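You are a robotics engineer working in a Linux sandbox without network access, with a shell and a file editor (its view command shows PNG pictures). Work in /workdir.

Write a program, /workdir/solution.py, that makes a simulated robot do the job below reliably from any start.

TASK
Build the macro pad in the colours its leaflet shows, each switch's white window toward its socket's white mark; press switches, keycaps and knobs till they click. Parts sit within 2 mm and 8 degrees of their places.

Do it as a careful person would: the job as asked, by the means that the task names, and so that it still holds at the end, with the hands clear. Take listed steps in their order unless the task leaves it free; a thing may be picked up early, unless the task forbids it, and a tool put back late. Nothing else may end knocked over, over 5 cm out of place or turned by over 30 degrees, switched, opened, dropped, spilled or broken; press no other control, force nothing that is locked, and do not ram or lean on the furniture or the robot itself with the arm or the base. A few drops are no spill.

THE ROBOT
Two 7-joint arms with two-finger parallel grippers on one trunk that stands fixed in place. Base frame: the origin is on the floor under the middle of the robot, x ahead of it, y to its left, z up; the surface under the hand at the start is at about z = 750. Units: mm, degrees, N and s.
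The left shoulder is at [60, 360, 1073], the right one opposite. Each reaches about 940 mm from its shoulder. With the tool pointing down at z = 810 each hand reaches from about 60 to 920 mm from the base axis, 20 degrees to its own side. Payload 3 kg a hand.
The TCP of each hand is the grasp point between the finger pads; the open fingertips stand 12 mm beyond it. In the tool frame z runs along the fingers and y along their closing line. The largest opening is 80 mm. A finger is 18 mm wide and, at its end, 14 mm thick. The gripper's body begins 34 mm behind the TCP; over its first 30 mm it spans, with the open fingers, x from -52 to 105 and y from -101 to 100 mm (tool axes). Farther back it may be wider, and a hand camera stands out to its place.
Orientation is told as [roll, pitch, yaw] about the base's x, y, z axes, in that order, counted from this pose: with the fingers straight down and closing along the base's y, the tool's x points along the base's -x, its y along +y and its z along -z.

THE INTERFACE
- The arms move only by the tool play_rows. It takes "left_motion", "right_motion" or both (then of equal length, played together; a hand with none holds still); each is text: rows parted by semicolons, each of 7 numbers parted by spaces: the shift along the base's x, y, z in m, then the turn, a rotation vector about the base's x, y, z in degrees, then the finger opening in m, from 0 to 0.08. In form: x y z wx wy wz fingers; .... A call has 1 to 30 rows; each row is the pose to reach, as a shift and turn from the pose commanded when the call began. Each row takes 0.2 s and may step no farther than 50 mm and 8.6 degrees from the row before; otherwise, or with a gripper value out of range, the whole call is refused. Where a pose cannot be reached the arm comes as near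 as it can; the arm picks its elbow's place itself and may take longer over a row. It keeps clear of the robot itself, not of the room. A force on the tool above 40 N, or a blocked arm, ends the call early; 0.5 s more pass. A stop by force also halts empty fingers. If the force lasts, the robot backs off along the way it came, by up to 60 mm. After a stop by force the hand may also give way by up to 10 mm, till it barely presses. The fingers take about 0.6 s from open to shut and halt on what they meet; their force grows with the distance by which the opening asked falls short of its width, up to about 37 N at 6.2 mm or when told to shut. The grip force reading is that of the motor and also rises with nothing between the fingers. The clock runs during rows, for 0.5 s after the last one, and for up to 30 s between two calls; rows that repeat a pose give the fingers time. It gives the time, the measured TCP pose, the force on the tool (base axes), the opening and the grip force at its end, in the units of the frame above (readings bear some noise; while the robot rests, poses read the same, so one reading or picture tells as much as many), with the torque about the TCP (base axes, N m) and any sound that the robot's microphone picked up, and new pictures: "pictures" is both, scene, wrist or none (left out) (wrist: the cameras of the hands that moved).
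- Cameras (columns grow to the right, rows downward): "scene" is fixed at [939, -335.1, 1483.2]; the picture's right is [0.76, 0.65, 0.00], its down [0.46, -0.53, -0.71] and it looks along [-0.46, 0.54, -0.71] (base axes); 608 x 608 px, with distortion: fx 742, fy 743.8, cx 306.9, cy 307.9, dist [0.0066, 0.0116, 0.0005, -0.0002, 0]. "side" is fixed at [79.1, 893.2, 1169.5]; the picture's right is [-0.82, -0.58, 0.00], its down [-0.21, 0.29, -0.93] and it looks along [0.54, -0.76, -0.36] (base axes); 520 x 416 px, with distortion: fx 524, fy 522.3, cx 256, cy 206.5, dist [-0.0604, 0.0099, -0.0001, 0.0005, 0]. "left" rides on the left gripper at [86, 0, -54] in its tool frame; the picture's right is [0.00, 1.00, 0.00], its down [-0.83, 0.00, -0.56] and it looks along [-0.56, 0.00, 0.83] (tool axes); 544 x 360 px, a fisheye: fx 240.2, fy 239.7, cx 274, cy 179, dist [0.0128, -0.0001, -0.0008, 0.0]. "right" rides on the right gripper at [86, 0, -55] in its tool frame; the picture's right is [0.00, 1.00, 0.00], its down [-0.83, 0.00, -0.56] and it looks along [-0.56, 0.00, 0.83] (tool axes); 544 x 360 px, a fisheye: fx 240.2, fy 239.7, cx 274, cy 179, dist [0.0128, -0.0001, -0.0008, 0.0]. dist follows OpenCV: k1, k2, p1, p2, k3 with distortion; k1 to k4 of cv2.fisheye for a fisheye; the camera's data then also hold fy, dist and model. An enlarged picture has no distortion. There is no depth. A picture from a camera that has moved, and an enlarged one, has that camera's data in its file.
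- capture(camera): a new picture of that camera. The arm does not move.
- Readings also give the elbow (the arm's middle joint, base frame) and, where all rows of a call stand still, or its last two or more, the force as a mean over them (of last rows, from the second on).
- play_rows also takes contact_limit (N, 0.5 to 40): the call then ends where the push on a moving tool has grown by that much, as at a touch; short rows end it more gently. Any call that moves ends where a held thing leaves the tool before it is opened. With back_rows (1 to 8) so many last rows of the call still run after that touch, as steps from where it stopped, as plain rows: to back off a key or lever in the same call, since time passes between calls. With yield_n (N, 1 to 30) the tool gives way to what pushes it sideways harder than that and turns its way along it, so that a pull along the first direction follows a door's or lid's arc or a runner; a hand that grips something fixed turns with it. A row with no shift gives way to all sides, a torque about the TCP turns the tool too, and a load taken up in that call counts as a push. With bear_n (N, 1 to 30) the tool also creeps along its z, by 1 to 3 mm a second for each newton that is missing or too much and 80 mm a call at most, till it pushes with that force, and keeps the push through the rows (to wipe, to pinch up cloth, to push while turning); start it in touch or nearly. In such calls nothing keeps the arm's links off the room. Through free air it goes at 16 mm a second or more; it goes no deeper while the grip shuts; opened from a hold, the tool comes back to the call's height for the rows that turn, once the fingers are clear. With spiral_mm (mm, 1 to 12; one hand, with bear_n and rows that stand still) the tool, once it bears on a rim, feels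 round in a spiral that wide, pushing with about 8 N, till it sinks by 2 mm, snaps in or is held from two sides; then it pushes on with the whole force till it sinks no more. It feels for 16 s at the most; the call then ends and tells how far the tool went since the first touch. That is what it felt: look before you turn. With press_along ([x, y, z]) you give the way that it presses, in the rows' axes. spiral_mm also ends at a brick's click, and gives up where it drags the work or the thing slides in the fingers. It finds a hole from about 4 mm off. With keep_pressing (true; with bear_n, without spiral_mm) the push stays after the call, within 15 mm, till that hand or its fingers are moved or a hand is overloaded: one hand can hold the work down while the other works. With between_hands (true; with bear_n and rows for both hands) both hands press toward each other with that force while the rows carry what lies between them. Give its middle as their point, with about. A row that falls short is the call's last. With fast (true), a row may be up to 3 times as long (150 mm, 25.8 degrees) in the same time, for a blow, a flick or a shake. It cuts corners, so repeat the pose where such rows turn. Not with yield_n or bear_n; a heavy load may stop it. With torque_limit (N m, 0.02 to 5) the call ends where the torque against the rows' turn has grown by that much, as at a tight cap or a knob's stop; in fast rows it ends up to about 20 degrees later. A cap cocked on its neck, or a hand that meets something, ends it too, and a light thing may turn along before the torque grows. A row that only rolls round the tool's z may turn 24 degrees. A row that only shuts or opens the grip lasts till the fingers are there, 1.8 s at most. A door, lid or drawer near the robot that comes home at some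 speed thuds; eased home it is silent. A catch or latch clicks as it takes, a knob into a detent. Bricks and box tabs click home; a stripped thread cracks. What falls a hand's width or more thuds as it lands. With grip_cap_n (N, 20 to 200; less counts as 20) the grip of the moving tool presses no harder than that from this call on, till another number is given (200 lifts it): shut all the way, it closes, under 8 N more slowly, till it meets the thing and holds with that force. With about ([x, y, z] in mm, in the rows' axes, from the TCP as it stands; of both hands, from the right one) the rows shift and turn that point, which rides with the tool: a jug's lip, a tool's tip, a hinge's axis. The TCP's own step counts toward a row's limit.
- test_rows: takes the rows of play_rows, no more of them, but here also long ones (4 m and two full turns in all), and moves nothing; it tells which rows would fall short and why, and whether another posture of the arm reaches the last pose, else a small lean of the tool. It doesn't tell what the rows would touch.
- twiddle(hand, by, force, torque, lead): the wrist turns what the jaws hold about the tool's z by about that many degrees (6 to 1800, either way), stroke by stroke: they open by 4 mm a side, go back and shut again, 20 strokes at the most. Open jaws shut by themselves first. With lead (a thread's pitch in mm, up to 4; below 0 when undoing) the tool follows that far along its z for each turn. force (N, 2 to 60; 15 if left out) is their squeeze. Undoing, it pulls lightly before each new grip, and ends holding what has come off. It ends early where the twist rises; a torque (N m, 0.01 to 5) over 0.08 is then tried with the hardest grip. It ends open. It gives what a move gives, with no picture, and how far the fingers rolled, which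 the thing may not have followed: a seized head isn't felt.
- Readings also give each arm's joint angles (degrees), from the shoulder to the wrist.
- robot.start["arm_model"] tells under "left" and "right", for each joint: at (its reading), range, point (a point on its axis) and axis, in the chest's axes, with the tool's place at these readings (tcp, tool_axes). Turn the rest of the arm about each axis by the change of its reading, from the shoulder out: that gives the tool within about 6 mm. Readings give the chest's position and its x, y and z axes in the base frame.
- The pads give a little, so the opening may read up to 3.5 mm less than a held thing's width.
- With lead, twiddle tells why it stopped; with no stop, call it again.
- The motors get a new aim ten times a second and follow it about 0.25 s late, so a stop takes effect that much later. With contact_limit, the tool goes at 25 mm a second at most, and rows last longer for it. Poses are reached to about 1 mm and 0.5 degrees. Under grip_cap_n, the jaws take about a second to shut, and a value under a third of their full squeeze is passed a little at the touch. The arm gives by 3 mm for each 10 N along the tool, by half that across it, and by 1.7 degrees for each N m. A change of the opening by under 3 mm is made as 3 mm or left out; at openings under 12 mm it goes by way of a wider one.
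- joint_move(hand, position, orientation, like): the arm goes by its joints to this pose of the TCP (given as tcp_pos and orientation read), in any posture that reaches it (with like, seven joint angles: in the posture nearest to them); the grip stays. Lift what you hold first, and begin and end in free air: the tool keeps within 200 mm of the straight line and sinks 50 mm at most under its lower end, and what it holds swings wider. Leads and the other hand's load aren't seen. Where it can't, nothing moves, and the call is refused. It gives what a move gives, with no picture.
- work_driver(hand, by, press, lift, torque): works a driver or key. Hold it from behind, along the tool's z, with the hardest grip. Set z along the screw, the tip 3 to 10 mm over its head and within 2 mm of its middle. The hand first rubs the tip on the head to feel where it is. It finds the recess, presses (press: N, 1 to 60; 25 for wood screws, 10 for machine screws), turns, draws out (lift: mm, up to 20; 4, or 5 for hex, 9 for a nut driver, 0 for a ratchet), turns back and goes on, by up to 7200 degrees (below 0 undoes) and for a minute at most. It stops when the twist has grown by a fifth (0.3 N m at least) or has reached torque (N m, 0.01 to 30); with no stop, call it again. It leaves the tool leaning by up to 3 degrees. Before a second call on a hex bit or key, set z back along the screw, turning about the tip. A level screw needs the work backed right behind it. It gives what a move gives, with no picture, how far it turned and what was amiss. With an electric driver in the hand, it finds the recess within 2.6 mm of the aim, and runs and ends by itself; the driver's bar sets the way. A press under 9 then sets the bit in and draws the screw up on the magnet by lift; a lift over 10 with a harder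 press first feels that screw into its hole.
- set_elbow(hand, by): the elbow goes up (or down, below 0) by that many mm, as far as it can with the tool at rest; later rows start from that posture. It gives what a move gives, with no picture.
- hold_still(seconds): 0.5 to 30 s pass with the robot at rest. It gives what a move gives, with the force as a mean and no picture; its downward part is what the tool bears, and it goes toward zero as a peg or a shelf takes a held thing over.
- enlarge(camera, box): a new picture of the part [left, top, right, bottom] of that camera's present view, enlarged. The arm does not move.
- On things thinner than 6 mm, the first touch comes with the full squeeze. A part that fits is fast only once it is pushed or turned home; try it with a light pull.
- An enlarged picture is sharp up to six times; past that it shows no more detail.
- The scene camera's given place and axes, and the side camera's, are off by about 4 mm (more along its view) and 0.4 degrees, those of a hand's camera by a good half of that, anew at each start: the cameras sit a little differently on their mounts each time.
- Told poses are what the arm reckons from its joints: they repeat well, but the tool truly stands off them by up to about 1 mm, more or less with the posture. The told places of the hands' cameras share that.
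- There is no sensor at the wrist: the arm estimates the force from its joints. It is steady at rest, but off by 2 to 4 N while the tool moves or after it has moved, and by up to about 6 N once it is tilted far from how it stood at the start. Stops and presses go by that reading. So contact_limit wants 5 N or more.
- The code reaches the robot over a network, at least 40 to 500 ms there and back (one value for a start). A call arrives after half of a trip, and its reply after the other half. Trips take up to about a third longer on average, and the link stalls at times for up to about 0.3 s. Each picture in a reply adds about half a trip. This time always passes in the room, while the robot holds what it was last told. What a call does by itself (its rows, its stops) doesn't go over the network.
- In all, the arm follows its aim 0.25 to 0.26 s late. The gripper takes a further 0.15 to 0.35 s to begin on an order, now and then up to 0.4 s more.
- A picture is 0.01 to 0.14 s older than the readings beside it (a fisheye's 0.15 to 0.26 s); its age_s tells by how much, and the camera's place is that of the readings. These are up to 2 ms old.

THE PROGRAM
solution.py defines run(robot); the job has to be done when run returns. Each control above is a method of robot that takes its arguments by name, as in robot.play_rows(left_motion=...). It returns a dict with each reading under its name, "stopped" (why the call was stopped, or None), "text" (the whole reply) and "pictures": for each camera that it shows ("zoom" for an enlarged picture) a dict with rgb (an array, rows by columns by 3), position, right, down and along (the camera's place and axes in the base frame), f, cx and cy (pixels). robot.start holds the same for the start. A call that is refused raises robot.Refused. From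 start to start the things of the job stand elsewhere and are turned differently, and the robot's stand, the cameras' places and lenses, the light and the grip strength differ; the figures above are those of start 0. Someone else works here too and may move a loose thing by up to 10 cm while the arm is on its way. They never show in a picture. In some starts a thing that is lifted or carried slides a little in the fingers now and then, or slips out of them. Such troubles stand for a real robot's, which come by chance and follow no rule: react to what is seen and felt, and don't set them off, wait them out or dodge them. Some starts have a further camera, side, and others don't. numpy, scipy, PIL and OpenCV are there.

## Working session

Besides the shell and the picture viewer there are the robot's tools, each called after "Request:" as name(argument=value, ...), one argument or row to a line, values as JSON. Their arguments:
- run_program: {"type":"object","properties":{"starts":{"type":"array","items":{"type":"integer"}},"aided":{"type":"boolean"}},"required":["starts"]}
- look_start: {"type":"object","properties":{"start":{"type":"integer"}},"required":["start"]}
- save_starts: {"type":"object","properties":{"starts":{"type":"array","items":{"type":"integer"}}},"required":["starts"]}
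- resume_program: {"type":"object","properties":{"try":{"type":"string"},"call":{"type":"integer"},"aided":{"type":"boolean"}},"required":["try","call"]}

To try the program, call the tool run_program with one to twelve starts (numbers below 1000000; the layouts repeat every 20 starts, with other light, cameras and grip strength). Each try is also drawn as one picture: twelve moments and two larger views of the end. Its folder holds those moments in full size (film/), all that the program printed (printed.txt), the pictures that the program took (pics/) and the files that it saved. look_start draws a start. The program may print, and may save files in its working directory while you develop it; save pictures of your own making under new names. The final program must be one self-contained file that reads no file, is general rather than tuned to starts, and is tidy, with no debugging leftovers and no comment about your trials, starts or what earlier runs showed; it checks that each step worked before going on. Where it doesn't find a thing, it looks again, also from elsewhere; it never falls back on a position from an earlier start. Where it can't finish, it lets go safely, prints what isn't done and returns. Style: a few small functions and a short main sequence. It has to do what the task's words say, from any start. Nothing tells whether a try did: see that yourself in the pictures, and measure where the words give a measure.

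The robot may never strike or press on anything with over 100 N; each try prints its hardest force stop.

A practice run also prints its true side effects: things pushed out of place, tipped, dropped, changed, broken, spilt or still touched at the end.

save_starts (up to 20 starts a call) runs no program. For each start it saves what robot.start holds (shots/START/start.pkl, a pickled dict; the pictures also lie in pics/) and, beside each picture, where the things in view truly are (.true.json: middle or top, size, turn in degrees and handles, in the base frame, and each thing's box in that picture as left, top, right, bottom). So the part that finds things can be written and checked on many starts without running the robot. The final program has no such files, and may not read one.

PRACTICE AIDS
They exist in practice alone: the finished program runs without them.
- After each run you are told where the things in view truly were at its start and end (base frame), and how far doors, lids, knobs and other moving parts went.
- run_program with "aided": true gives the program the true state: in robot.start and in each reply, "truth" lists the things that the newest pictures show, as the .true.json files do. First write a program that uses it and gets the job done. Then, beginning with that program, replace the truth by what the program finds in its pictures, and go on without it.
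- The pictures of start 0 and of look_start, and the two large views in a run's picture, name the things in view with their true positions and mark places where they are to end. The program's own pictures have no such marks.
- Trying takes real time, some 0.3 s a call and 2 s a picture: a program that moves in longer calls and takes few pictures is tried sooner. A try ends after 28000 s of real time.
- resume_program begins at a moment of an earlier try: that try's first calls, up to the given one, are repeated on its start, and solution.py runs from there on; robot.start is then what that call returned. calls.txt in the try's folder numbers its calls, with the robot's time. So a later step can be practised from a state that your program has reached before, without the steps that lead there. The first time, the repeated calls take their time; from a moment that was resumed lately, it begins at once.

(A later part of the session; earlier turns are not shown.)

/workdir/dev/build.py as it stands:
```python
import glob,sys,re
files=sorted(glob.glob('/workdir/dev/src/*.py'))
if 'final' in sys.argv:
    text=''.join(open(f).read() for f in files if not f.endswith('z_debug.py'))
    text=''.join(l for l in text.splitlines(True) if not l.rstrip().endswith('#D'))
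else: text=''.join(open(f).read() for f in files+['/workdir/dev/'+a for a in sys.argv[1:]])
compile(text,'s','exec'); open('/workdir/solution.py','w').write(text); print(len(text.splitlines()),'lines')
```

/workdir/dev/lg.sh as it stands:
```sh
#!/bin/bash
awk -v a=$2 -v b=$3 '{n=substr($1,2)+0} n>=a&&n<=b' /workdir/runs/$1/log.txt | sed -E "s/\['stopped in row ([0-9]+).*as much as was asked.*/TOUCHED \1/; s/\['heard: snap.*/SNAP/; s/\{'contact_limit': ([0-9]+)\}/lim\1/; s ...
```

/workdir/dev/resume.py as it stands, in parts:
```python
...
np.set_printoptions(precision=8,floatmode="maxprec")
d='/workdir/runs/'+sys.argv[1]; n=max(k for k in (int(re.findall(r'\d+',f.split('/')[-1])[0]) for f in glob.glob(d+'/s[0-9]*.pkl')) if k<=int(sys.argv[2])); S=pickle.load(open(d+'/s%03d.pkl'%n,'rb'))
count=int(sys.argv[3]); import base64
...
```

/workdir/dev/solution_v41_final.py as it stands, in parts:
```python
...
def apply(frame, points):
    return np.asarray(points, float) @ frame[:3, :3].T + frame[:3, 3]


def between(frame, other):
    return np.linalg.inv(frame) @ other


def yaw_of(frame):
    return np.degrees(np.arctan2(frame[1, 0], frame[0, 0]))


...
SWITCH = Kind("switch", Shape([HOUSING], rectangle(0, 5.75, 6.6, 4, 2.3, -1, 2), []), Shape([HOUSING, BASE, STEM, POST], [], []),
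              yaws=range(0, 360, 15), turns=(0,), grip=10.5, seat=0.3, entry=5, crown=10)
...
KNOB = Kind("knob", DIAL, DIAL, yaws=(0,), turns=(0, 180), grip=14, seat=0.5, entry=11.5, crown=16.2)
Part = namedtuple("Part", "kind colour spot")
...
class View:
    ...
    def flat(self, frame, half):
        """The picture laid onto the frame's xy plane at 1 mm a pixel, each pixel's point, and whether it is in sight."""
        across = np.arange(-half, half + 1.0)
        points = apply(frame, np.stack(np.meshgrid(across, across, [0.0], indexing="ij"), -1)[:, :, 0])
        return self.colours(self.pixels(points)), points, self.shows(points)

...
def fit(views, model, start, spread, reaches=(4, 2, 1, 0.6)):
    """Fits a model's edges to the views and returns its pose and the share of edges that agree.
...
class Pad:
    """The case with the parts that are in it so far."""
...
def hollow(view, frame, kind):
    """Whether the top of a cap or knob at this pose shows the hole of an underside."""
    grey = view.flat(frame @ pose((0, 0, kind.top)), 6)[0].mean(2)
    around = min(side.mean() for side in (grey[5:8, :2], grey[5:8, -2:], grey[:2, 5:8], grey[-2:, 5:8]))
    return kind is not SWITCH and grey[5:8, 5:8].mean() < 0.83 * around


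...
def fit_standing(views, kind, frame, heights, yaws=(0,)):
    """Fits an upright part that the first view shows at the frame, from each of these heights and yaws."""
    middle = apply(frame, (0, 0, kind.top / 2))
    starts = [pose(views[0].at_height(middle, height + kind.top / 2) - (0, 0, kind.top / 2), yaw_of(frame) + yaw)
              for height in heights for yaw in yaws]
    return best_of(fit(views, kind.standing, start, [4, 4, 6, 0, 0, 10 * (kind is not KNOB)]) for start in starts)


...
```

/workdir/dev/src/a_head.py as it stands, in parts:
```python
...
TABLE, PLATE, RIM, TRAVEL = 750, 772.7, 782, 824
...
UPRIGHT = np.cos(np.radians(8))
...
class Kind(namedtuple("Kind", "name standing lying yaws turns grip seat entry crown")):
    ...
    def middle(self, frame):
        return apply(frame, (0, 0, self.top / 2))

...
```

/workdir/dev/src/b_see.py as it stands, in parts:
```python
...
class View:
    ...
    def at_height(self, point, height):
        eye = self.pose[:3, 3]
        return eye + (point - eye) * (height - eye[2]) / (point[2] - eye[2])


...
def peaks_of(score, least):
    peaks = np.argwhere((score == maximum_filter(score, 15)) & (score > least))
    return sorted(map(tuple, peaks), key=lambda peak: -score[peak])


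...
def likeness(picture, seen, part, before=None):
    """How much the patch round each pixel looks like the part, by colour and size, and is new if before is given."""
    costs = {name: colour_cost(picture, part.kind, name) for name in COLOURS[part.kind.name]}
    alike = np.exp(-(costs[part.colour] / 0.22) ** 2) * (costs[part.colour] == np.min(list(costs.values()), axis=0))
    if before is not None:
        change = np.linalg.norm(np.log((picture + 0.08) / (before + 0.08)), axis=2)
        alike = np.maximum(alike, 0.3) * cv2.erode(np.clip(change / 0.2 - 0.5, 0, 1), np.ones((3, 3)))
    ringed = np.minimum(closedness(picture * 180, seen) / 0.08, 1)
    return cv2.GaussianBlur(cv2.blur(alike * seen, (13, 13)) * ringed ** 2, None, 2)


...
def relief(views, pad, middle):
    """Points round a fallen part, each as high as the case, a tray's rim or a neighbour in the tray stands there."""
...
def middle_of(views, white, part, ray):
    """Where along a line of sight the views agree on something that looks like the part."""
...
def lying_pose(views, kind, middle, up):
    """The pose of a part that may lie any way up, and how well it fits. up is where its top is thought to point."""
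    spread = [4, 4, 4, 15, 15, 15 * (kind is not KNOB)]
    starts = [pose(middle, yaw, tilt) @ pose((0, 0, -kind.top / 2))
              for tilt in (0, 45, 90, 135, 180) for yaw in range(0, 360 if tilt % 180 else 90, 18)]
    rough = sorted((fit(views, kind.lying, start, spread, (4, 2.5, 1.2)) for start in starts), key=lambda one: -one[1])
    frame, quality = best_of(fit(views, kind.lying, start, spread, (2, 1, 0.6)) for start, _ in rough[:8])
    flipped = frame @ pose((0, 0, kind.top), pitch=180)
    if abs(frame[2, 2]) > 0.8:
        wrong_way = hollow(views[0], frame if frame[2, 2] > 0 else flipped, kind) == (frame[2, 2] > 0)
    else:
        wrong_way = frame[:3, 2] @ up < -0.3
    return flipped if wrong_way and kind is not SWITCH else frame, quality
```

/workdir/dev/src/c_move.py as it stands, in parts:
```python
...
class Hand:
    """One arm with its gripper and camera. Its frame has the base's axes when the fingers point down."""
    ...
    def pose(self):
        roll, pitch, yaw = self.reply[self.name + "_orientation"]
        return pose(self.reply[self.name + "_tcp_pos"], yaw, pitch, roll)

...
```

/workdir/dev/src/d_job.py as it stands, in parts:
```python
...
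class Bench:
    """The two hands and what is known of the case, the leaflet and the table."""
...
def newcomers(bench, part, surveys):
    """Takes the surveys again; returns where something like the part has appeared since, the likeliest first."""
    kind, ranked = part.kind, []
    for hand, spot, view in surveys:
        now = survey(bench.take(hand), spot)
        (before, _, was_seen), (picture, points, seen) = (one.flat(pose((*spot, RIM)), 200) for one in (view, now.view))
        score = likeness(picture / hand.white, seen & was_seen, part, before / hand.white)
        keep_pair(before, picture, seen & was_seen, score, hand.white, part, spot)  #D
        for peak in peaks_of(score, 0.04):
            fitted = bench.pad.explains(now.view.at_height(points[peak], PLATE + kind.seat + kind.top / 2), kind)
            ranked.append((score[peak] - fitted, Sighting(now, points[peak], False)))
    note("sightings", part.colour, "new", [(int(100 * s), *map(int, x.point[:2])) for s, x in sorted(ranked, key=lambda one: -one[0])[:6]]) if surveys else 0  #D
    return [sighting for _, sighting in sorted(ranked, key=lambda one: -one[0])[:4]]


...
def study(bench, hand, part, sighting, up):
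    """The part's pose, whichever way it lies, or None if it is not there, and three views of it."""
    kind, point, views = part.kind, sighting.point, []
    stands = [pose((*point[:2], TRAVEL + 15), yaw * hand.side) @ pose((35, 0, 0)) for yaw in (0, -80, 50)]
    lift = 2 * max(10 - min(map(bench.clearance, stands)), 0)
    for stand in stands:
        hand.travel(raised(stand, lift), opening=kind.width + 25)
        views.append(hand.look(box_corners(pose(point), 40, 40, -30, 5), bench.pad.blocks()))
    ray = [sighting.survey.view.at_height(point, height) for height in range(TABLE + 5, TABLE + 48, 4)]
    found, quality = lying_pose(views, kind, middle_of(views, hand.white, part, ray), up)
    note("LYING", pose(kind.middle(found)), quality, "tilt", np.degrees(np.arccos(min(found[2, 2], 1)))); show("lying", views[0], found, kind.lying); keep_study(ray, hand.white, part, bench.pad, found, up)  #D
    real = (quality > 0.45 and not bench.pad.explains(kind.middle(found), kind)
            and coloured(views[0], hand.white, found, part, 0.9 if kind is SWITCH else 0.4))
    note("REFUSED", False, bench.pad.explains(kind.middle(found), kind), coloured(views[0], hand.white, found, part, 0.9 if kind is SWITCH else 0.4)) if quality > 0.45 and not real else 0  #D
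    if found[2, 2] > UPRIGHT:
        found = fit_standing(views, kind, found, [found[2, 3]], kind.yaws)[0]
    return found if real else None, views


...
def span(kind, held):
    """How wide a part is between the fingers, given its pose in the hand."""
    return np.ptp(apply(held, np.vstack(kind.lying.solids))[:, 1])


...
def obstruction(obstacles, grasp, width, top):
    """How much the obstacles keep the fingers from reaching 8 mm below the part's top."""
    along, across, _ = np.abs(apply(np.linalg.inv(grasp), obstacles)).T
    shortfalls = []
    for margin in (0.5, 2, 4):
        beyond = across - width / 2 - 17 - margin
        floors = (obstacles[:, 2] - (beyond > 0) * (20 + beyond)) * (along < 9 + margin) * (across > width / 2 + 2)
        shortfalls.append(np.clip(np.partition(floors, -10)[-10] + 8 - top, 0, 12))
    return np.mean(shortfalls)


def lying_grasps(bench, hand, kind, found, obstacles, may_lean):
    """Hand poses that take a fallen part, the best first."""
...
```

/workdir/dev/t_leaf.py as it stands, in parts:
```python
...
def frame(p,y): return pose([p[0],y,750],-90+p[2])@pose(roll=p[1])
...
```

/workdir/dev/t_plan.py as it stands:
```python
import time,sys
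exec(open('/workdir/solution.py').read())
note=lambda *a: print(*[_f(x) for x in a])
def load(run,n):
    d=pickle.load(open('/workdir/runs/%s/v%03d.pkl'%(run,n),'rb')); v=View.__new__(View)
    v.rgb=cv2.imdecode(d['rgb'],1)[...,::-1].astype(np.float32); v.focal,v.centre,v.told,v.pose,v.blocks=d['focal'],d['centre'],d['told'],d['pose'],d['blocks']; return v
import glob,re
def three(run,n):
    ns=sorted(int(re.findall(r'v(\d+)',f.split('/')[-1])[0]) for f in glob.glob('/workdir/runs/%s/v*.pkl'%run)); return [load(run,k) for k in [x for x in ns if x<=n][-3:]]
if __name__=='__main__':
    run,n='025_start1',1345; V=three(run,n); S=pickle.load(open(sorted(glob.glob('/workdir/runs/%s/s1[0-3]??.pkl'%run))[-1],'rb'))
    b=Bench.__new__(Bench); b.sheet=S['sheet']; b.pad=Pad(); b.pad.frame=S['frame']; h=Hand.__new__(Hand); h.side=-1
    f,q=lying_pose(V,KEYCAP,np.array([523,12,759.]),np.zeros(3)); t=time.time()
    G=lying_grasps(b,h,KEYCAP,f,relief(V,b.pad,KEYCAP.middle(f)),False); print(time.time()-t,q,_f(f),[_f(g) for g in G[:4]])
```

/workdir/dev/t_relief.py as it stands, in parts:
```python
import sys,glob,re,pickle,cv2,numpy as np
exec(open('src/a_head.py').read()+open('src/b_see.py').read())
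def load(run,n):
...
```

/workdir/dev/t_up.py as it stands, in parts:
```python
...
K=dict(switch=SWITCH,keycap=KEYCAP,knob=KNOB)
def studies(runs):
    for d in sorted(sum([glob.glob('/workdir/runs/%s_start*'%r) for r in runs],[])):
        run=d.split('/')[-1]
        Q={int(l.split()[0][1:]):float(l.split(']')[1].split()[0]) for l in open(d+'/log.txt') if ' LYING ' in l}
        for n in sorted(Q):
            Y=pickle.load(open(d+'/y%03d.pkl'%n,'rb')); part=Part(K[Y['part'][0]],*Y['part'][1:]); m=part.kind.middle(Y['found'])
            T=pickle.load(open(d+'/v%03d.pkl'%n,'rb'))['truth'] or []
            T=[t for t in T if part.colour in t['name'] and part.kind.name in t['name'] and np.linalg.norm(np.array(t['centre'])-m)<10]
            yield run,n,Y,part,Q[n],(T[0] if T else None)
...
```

View /workdir/dev/m.png

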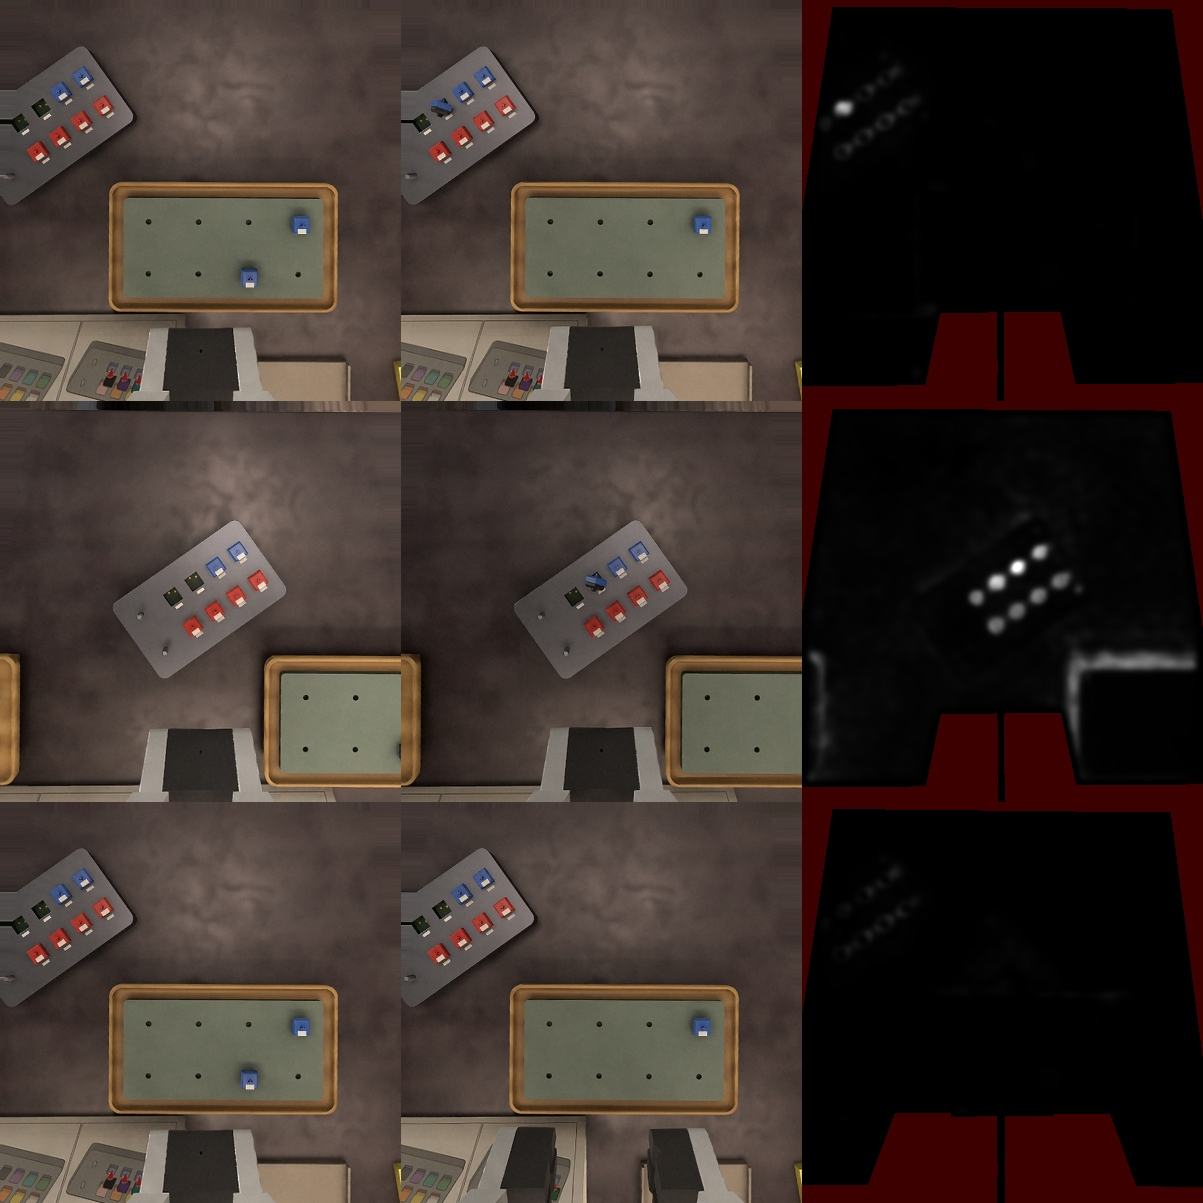

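```bash
cd /workdir/dev && cat > t_up2.py <<'EOF'
from t_up import *
R=[]
for run,n,Y,part,q,t in studies(sys.argv[1:]):
    kind=part.kind; V=three(run,n); f=Y['found']; m=kind.middle(f)
    s,qs=fit_standing(V,kind,pose(m-(0,0,kind.top/2),yaw_of(f)),[m[2]-kind.top/2],kind.yaws)
    s2,q2=fit(V,kind.standing,s,[4,4,4,10,10,10*(kind is not KNOB)],(2,1.5,1,.6))
    R.append((kind.name,int(t.get('tilt') or 0) if t else -1,int(np.degrees(np.arccos(min(s2[2,2],1)))),int(100*qs),int(100*q2),int(hollow(V[0],s2,kind))))
for k in K:
    for up in (1,0):
        print(k,'upright' if up else 'not'); print('  '+' '.join('T%d/t%d:%d>%d%s'%(r[1],r[2],r[3],r[4],'h'*r[5]) for r in sorted(R) if r[0]==k and (0<=r[1]<4)==up))
EOF
python t_up2.py 027
cat > t_pl2.py <<'EOF'
from t_up import *
out=[]
for a in sys.argv[1:]:
    run,n=a.split(':'); n=int(n); d='/workdir/runs/'+run; Y=pickle.load(open(d+'/y%03d.pkl'%n,'rb')); S=pickle.load(open(sorted(glob.glob(d+'/s[0-9]*.pkl'))[0],'rb')); V=three(run,n); kind=K[Y['part'][0]]
    b=Bench.__new__(Bench); b.sheet=S['sheet']; b.pad=Pad(); b.pad.frame=Y['frame']; b.pad.parts=[Part(K[k],c,s) for k,c,s in Y['done']]; h=Hand.__new__(Hand); h.side=1 if pickle.load(open(d+'/v%03d.pkl'%n,'rb'))['name']=='left' else -1
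    f=Y['found']; m=kind.middle(f); O=relief(V,b.pad,m); G=lying_grasps(b,h,kind,f,O,False); z=4
    for v in V: out.append(cv2.resize(np.uint8(np.clip(v.flat(pose((*m[:2],max(RIM,m[2]+2))),40)[0]*1.3,0,255))[...,::-1],None,fx=z,fy=z))
    im=cv2.resize(cv2.applyColorMap(np.uint8((O[:,2].reshape(81,81)-750)*5),cv2.COLORMAP_JET),None,fx=z,fy=z,interpolation=0); px=lambda P:np.int32((P[:,1::-1]-m[1::-1]+40.5)*z)
    cv2.polylines(im,[cv2.convexHull(px(apply(f,np.vstack(kind.lying.solids))))],True,(255,255,255),2)
    for g,c in zip(G[:2],((255,0,255),(0,255,0))):
        w=span(kind,between(g,f))/2+3
        for s in (1,-1): cv2.polylines(im,[px(apply(g,[(-9,s*w,0),(9,s*w,0),(9,s*(w+14),0),(-9,s*(w+14),0)]))],True,c,1)
    out.append(im)
cv2.imwrite('m.png',np.vstack([np.hstack(out[i:i+4]) for i in range(0,len(out),4)]))
EOF
python t_pl2.py 027_start1:1216 027_start1:1266; ./lg.sh 027_start1 1216 1232 170 | head -24; ./lg.sh 027_start1 121 127 260
```

```text
switch upright
  T0/t0:59>59 T0/t0:61>59 T0/t0:66>65 T0/t0:67>66 T0/t0:67>67 T0/t0:68>68 T0/t0:72>71 T0/t0:72>71 T0/t0:72>73 T0/t0:74>72 T0/t0:75>75 T0/t0:75>75 T0/t0:76>76 T0/t0:77>77 T0/t0:78>78 T0/t0:81>81 T0/t0:81>82 T0/t0:83>83 T0/t0:85>85 T0/t0:88>88 T0/t0:89>90 T0/t1:66>66 T0/t1:66>67 T0/t1:69>70 T0/t1:70>71 T0/t1:71>73 T0/t1:72>73 T0/t1:75>75 T0/t1:75>75 T0/t1:78>78 T0/t1:79>80 T0/t1:81>79 T0/t2:72>71 T0/t2:76>77 T0/t4:66>71
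switch not
  T35/t7:51>50 T38/t1:51>52 T38/t4:51>51 T38/t4:53>55 T38/t16:53>55 T38/t33:51>73 T57/t5:46>48 T71/t10:42>37 T75/t8:50>48 T75/t15:44>43 T75/t18:48>54 T90/t0:46>44 T90/t0:48>47 T90/t2:42>40 T90/t2:44>43 T90/t2:45>43 T90/t4:37>39 T90/t4:39>40 T90/t4:40>40 T90/t4:41>41 T90/t5:44>44 T90/t5:45>49 T90/t7:48>49 T90/t9:48>49 T90/t10:43>48 T90/t13:46>43 T90/t14:45>46 T99/t4:46>52 T146/t10:47>44 T146/t10:49>46 T146/t18:45>50 T146/t18:48>47
keycap upright
  T0/t0:84>83 T0/t0:87>87 T0/t1:81>83 T0/t1:87>88 T0/t1:87>89 T0/t1:88>89 T0/t2:68>68 T0/t2:81>84 T0/t2:85>89 T0/t3:67>61 T0/t3:71>72 T0/t3:73>80 T0/t4:68>83 T0/t6:73>71
keycap not
  T-1/t1:49>48 T-1/t1:77>77h T-1/t3:50>54 T-1/t4:18>17 T-1/t5:47>49 T92/t5:38>37 T92/t6:32>34 T92/t13:33>33 T92/t19:33>36 T137/t2:44>44 T147/t1:85>87h T180/t1:70>72h T180/t1:80>77h T180/t5:66>72h T180/t9:73>64h T180/t9:74>64h
knob upright
  
knob not
  T-1/t0:66>66 T-1/t0:67>68
plans [((0, 0, -3), 127), ((90, 0, 0), 131), ((0, 0, -6), 131), ((0, 0, 0), 136), ((165, 0, 3), 136), ((90, 0, 3), 137)]
plans [((0, 0, 0), 123), ((0, 0, 3), 129), ((0, 0, -3), 129), ((165, 0, -3), 132), ((165, 0, 0), 132), ((0, 0, 6), 135)]
#1216 LYING [552.53 15.57 756.08|r0.0 p0.0 y0.0] 0.75 tilt 172.69
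#1216 TRUTH [('purple keyca', [552.0, 16.0, 755.0], 180, 144.0)]
#1217. l [369.7 50.0 1030.5|r0.0 p20.0 y-0.2] err [-0.3  0.   0.5] gap 42.2 F [0.1, -2.1, 0.9]  
#1218 free [0.69 0.05 0.09 0.   1.87 0.05 0.01 0.   1.87 0.05]
#1218 plans [((0, 0, -3), 127), ((90, 0, 0), 131), ((0, 0, -6), 131), ((0, 0, 0), 136), ((165, 0, 3), 136), ((90, 0, 3), 137)]
#1219. l [550.6 12.7 824.5|r0.1 p0.2 y-125.1] err [-0.21 -0.41  0.5 ] gap 24.1 F [1.1, -1.5, -0.7]  
#1220. l [550.6 12.8 824.6|r0.1 p0.2 y-125.0] err [-0.21 -0.31  0.6 ] gap 24.1 F [1.0, -1.4, -0.5] lim10 
#1221. l [551.2 12.3 793.0|r0.1 p0.2 y-125.0] err [ 0.39 -0.81 29.52] gap 24.1 F [0.3, -1.4, 0.6] lim7 TOUCHED 13
#1221 BLOCKED 28.92 [ 0.39 -0.81]
#1222. l [550.2 12.2 823.3|r0.1 p0.2 y-125.1] err [-1.  -0.1 -0.7] gap 24.1 F [1.4, -2.0, 1.4]  
#1223. l [551.9 15.9 824.3|r0.0 p-0.1 y-35.1] err [-0.63  0.33  0.3 ] gap 24.1 F [-0.5, -0.1, -0.4]  
#1224. l [552.0 16.0 824.3|r0.0 p-0.1 y-35.1] err [-0.53  0.43  0.3 ] gap 24.1 F [-0.5, -0.2, -0.4] lim10 
#1225. l [552.0 16.0 824.3|r0.0 p-0.1 y-35.1] err [-1.06  0.86  0.6 ] gap 24.1 F [-0.6, -0.2, -0.4]  
#1226. l [553.0 15.2 823.3|r0.0 p-0.1 y-35.1] err [-0.6   0.49 -0.1 ] gap 24.1 F [0.1, -0.3, -0.7]  
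#1227. l [553.1 15.4 792.8|r0.0 p-0.1 y-35.1] err [-0.5   0.69 28.62] gap 24.1 F [-0.2, 0.8, 0.4] lim7 TOUCHED 13
#1227 BLOCKED 28.72 [ 0.57 -0.17]
#1228. l [552.3 15.0 824.2|r0.0 p-0.2 y-35.2] err [-0.8 -0.4  0.2] gap 24.1 F [-0.1, 0.3, -1.6]  
#1229. l [549.3 10.5 824.3|r0.0 p0.2 y-124.8] err [ 0.21 -0.16  0.3 ] gap 24.1 F [-0.5, -1.2, -0.3]  
#1230. l [549.2 10.5 824.2|r0.0 p0.2 y-124.8] err [ 0.11 -0.16  0.2 ] gap 24.1 F [-0.5, -1.2, -0.4] lim10 
#1231. l [548.8 9.9 792.9|r0.0 p0.2 y-124.8] err [-0.29 -0.76 29.02] gap 24.1 F [-0.2, -0.8, 0.3] lim7 TOUCHED 13
#1231 BLOCKED 28.82 [-0.29 -0.76]
#1232. l [548.6 10.3 824.2|r0.0 p0.2 y-124.8] err [-0.2  0.4  0.2] gap 24.1 F [0.4, 0.0, 0.0]  
#121 LYING [339.47 51.78 757.94|r0.0 p0.0 y0.0] 0.73 tilt 89.06
#121 TRUTH [('red key swit', [340.0, 51.0, 758.0], 90, -144.0)]
#121 plans [((0, np.float64(-33.0), 0), 6), ((165, np.float64(-33.0), 0), 17), ((0, 0, 0), 17), ((15, np.float64(-33.0), 0), 21), ((0, 0, 3), 23), ((0, 0, -3), 23)]
#122. l [342.1 57.9 826.1|r-4.1 p-29.4 y-38.4] err [5.19 2.6  2.1 ] gap 21.8 F [0.3, 1.9, 0.1]  ['left hand out of reach, approached as far as the arm can: row 13 (row 13: joint 6 at its end (1 is at the shou']
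#123. l [341.3 57.7 827.0|r-3.6 p-29.6 y-40.6] err [4.39 2.4  3.  ] gap 21.8 F [0.0, 2.4, 0.6] lim10 ['left hand out of reach, approached as far as the arm can: row 1 (row 1: joint 6 at its end (1 is at the should']
#123 BLOCKED 60.2 [4.39 2.4 ]
#124. l [341.7 55.9 827.8|r-2.5 p-30.4 y-50.5] err [3.79 0.06 3.8 ] gap 21.8 F [-0.6, 0.5, 0.1]  ['left hand out of reach, approached as far as the arm can: row 2 (row 2: joint 6 at its end (1 is at the should']
#125. l [337.8 56.1 823.6|r-0.3 p-32.9 y-69.0] err [-0.11  0.26 -0.4 ] gap 21.8 F [-2.8, 0.2, -0.3] lim10 
#126. l [337.4 55.9 816.2|r-0.3 p-32.9 y-69.0] err [-0.51  0.06 49.  ] gap 21.8 F [-0.8, 0.5, 0.8] lim7 ['left hand out of reach, approached as far as the arm can: row 4 (row 4: joint 6 at its end (1 is at the should']
#126 BLOCKED 49.4 [-0.51  0.06]
#127. l [337.8 56.0 824.6|r-0.3 p-32.8 y-69.0] err [0.4 0.1 0.6] gap 21.8 F [-0.8, 0.6, -0.1]  
```

View /workdir/dev/m.png

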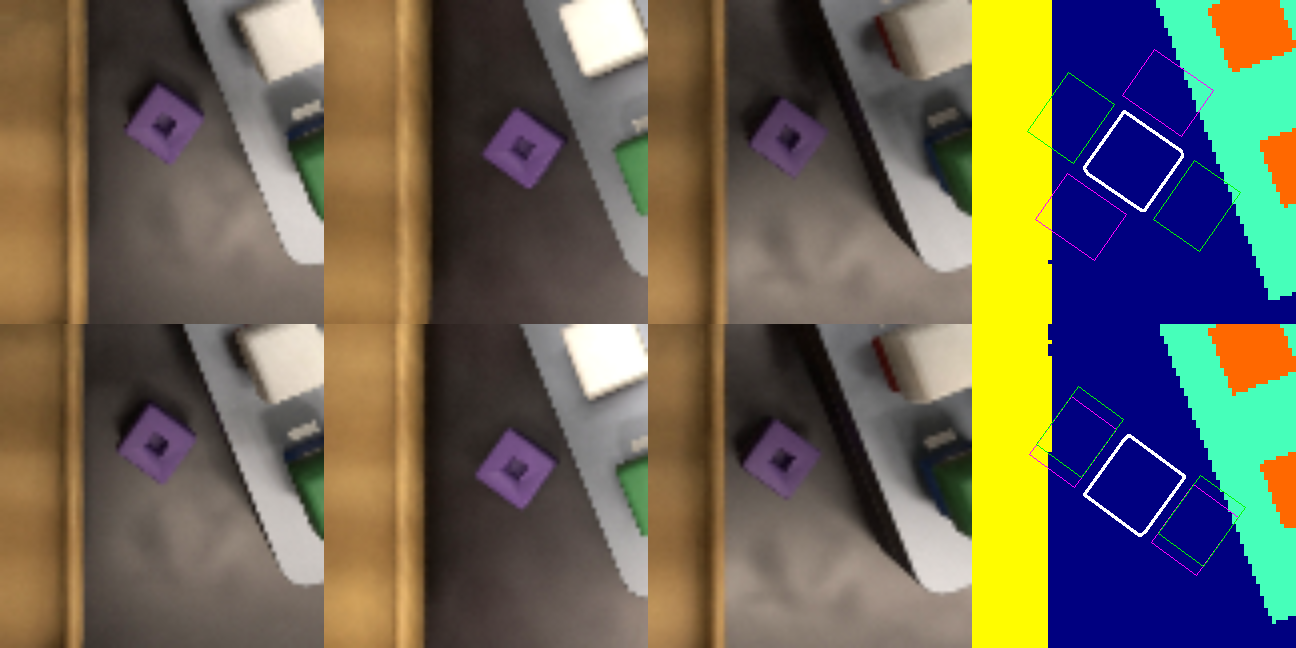

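```bash
cd /workdir/dev && python - <<'EOF'
def sub(path, old, new, count=1):
    s=open(path).read(); assert old in s, (path, old[:60]); open(path,'w').write(s.replace(old,new,count))
B,D='src/b_see.py','src/d_job.py'
sub(B,"""        change = np.linalg.norm(np.log((picture + 0.08) / (before + 0.08)), axis=2)
""","""        ratio = np.log((picture + 0.08) / (before + 0.08)) * seen[..., None]
        change = np.linalg.norm(ratio - cv2.blur(ratio, (61, 61)), axis=2)
""")
sub(B,"""    flipped = frame @ pose((0, 0, kind.top), pitch=180)
    if abs(frame[2, 2]) > 0.8:
        wrong_way = hollow(views[0], frame if frame[2, 2] > 0 else flipped, kind) == (frame[2, 2] > 0)
    else:
        wrong_way = frame[:3, 2] @ up < -0.3
    return flipped if wrong_way and kind is not SWITCH else frame, quality
""","""    flipped = frame @ pose((0, 0, kind.top), pitch=180)
    if abs(frame[2, 2]) > 0.8:
        wrong_way = hollow(views[0], frame if frame[2, 2] > 0 else flipped, kind) == (frame[2, 2] > 0)
    else:
        wrong_way = frame[:3, 2] @ up < -0.3
    return flipped if wrong_way and kind is not SWITCH else frame, quality


def any_pose(views, kind, middle, up):
    \"\"\"The pose of a part that stands or lies, and how well it fits.\"\"\"
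    lying, quality = lying_pose(views, kind, middle, up)
    level = pose(kind.middle(lying) - (0, 0, kind.top / 2), yaw_of(lying))
    level = fit_standing(views, kind, level, [level[2, 3]], kind.yaws)[0]
    standing, agreement = fit(views, kind.standing, level, [4, 4, 4, 10, 10, 10 * (kind is not KNOB)], (2, 1.5, 1, 0.6))
    if lying[2, 2] > UPRIGHT or (agreement > 0.56 and not hollow(views[0], standing, kind)):
        return standing, agreement
    return lying, quality
""")
sub(D,"found, quality = lying_pose(views, kind, middle_of(","found, quality = any_pose(views, kind, middle_of(")
sub(D,"""    if found[2, 2] > UPRIGHT:
        found = fit_standing(views, kind, found, [found[2, 3]], kind.yaws)[0]
""","")
sub(D,"0.9 if kind is SWITCH else 0.4","1.1 if kind is SWITCH else 0.4",2)
sub(D,"for margin in (0.5, 2, 4):","for margin in (-2, 0, 2, 4):")
EOF
python build.py x_lose.py
cat > t_pair.py <<'EOF'
from t_up import *
T,F=[],[]
for d in sorted(sum([glob.glob('/workdir/runs/%s_start*'%r) for r in sys.argv[1:]],[])):
    S={int(re.findall(r'\d+',f.split('/')[-1])[0]):f for f in glob.glob(d+'/s[0-9]*.pkl')}
    Ys=sorted(int(re.findall(r'\d+',f.split('/')[-1])[0]) for f in glob.glob(d+'/y[0-9]*.pkl'))
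    for f in sorted(glob.glob(d+'/o*_pair.jpg')):
        n=int(f.split('/o')[-1].split('_')[0]); s=pickle.load(open(S[max(k for k in S if k<=n)],'rb')); k,c,sp=s['todo'][0]; part=Part(K[k],c,sp)
        v=pickle.load(open(d+'/v%03d.pkl'%n,'rb')); white=s['hands'][v['name']][1]
        im=cv2.imread(f)[...,::-1].astype(np.float32); b,p,sc=im[:,:401],im[:,401:802],im[:,802:]; seen=sc[...,0]-sc[...,2]<25
        score=likeness(p/white,seen,part,b/white); P=peaks_of(score,.04); v0=load(d.split('/')[-1],n)
        y=[k for k in Ys if k>n]
        if not y: continue
        Y=pickle.load(open(d+'/y%03d.pkl'%y[0],'rb')); m=v0.at_height(part.kind.middle(Y['found']),RIM)[:2]-v['hand'][:2,3]+200
        t=[score[q] for q in P if np.linalg.norm(q-m)<12]; o=[score[q] for q in P if np.linalg.norm(q-m)>=12]
        if t: T.append((round(float(t[0]),2),d[-9:]+':%d'%n))
        if o: F.append((round(float(o[0]),2),d[-9:]+':%d'%n))
print(len(T),sorted(T)[:14]); print(len(F),sorted(F)[::-1][:24])
EOF
python t_pair.py 027
```

```text
1180 lines
149 [(0.04, '27_start1:794'), (0.06, '7_start10:778'), (0.09, '27_start1:965'), (0.16, '27_start1:834'), (0.22, '_start204:939'), (0.23, '27_start1:115'), (0.24, '7_start10:324'), (0.24, '7_start10:931'), (0.25, '27_start1:1353'), (0.27, '27_start1:703'), (0.28, '7_start10:322'), (0.29, '_start204:114'), (0.3, '7_start10:295'), (0.32, '_start204:896')]
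85 [(0.65, '27_start1:648'), (0.64, '_start204:754'), (0.45, '_start204:756'), (0.44, '_start204:762'), (0.33, '27_start1:656'), (0.32, '27_start1:467'), (0.3, '27_start5:677'), (0.3, '27_start5:675'), (0.29, '_start204:291'), (0.28, '_start204:266'), (0.26, '_start204:240'), (0.25, '7_start10:455'), (0.24, '7_start10:482'), (0.22, '7_start10:92'), (0.22, '7_start10:119'), (0.19, '27_start1:1353'), (0.18, '7_start10:322'), (0.18, '27_start1:703'), (0.15, '7_start10:783'), (0.15, '7_start10:754'), (0.15, '27_start1:469'), (0.15, '27_start1:115'), (0.14, '27_start1:550'), (0.14, '27_start1:1324')]
```

```bash
cd /workdir/dev && sed -i 's/for peak in peaks_of(score, 0.04):/for peak in peaks_of(score, 0.1):/' src/d_job.py && python - <<'EOF'
import cv2,numpy as np,glob
fs=['/workdir/runs/027_start%s/o%03d_pair.jpg'%a for a in (('204',240),('10',455),('1',467))]
cv2.imwrite('m.png',cv2.resize(np.vstack([cv2.imread(f) for f in fs]),None,fx=.8,fy=.8))
EOF
```

```text
(no output)
```

View /workdir/dev/m.png

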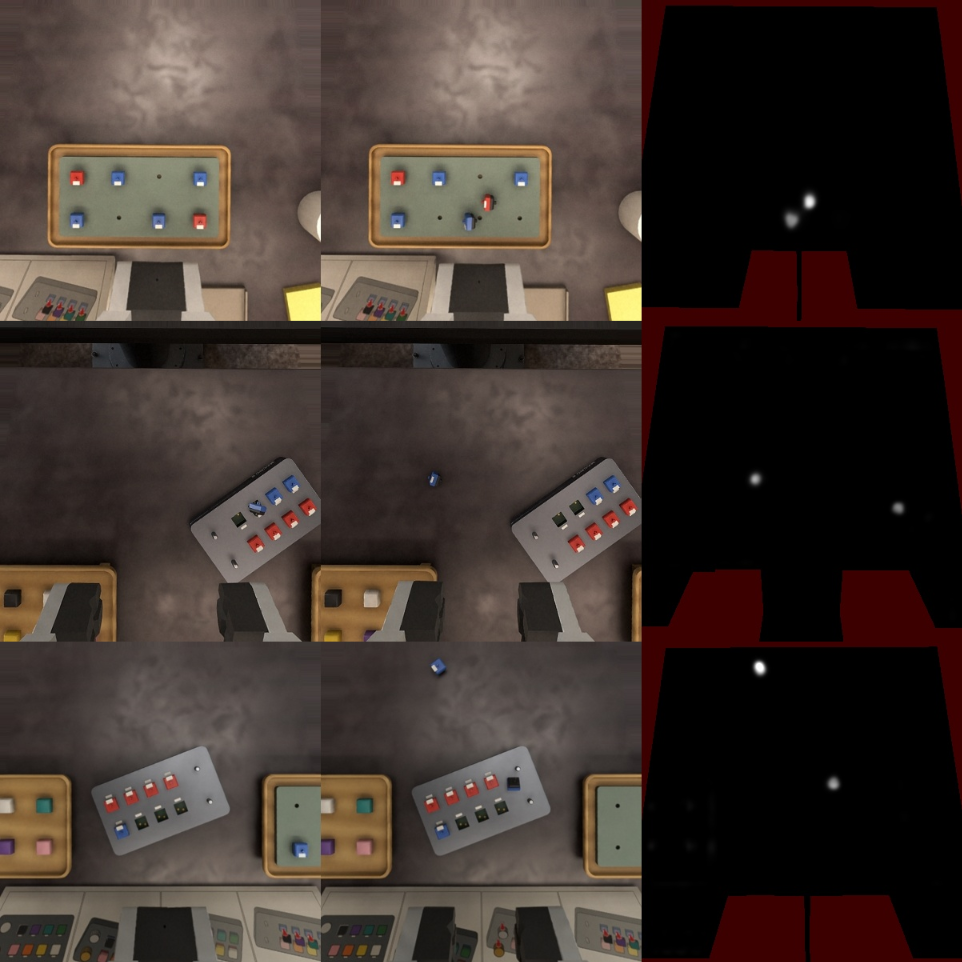

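```bash
cd /workdir/dev && python build.py x_lose.py
```

```text
1180 lines
```

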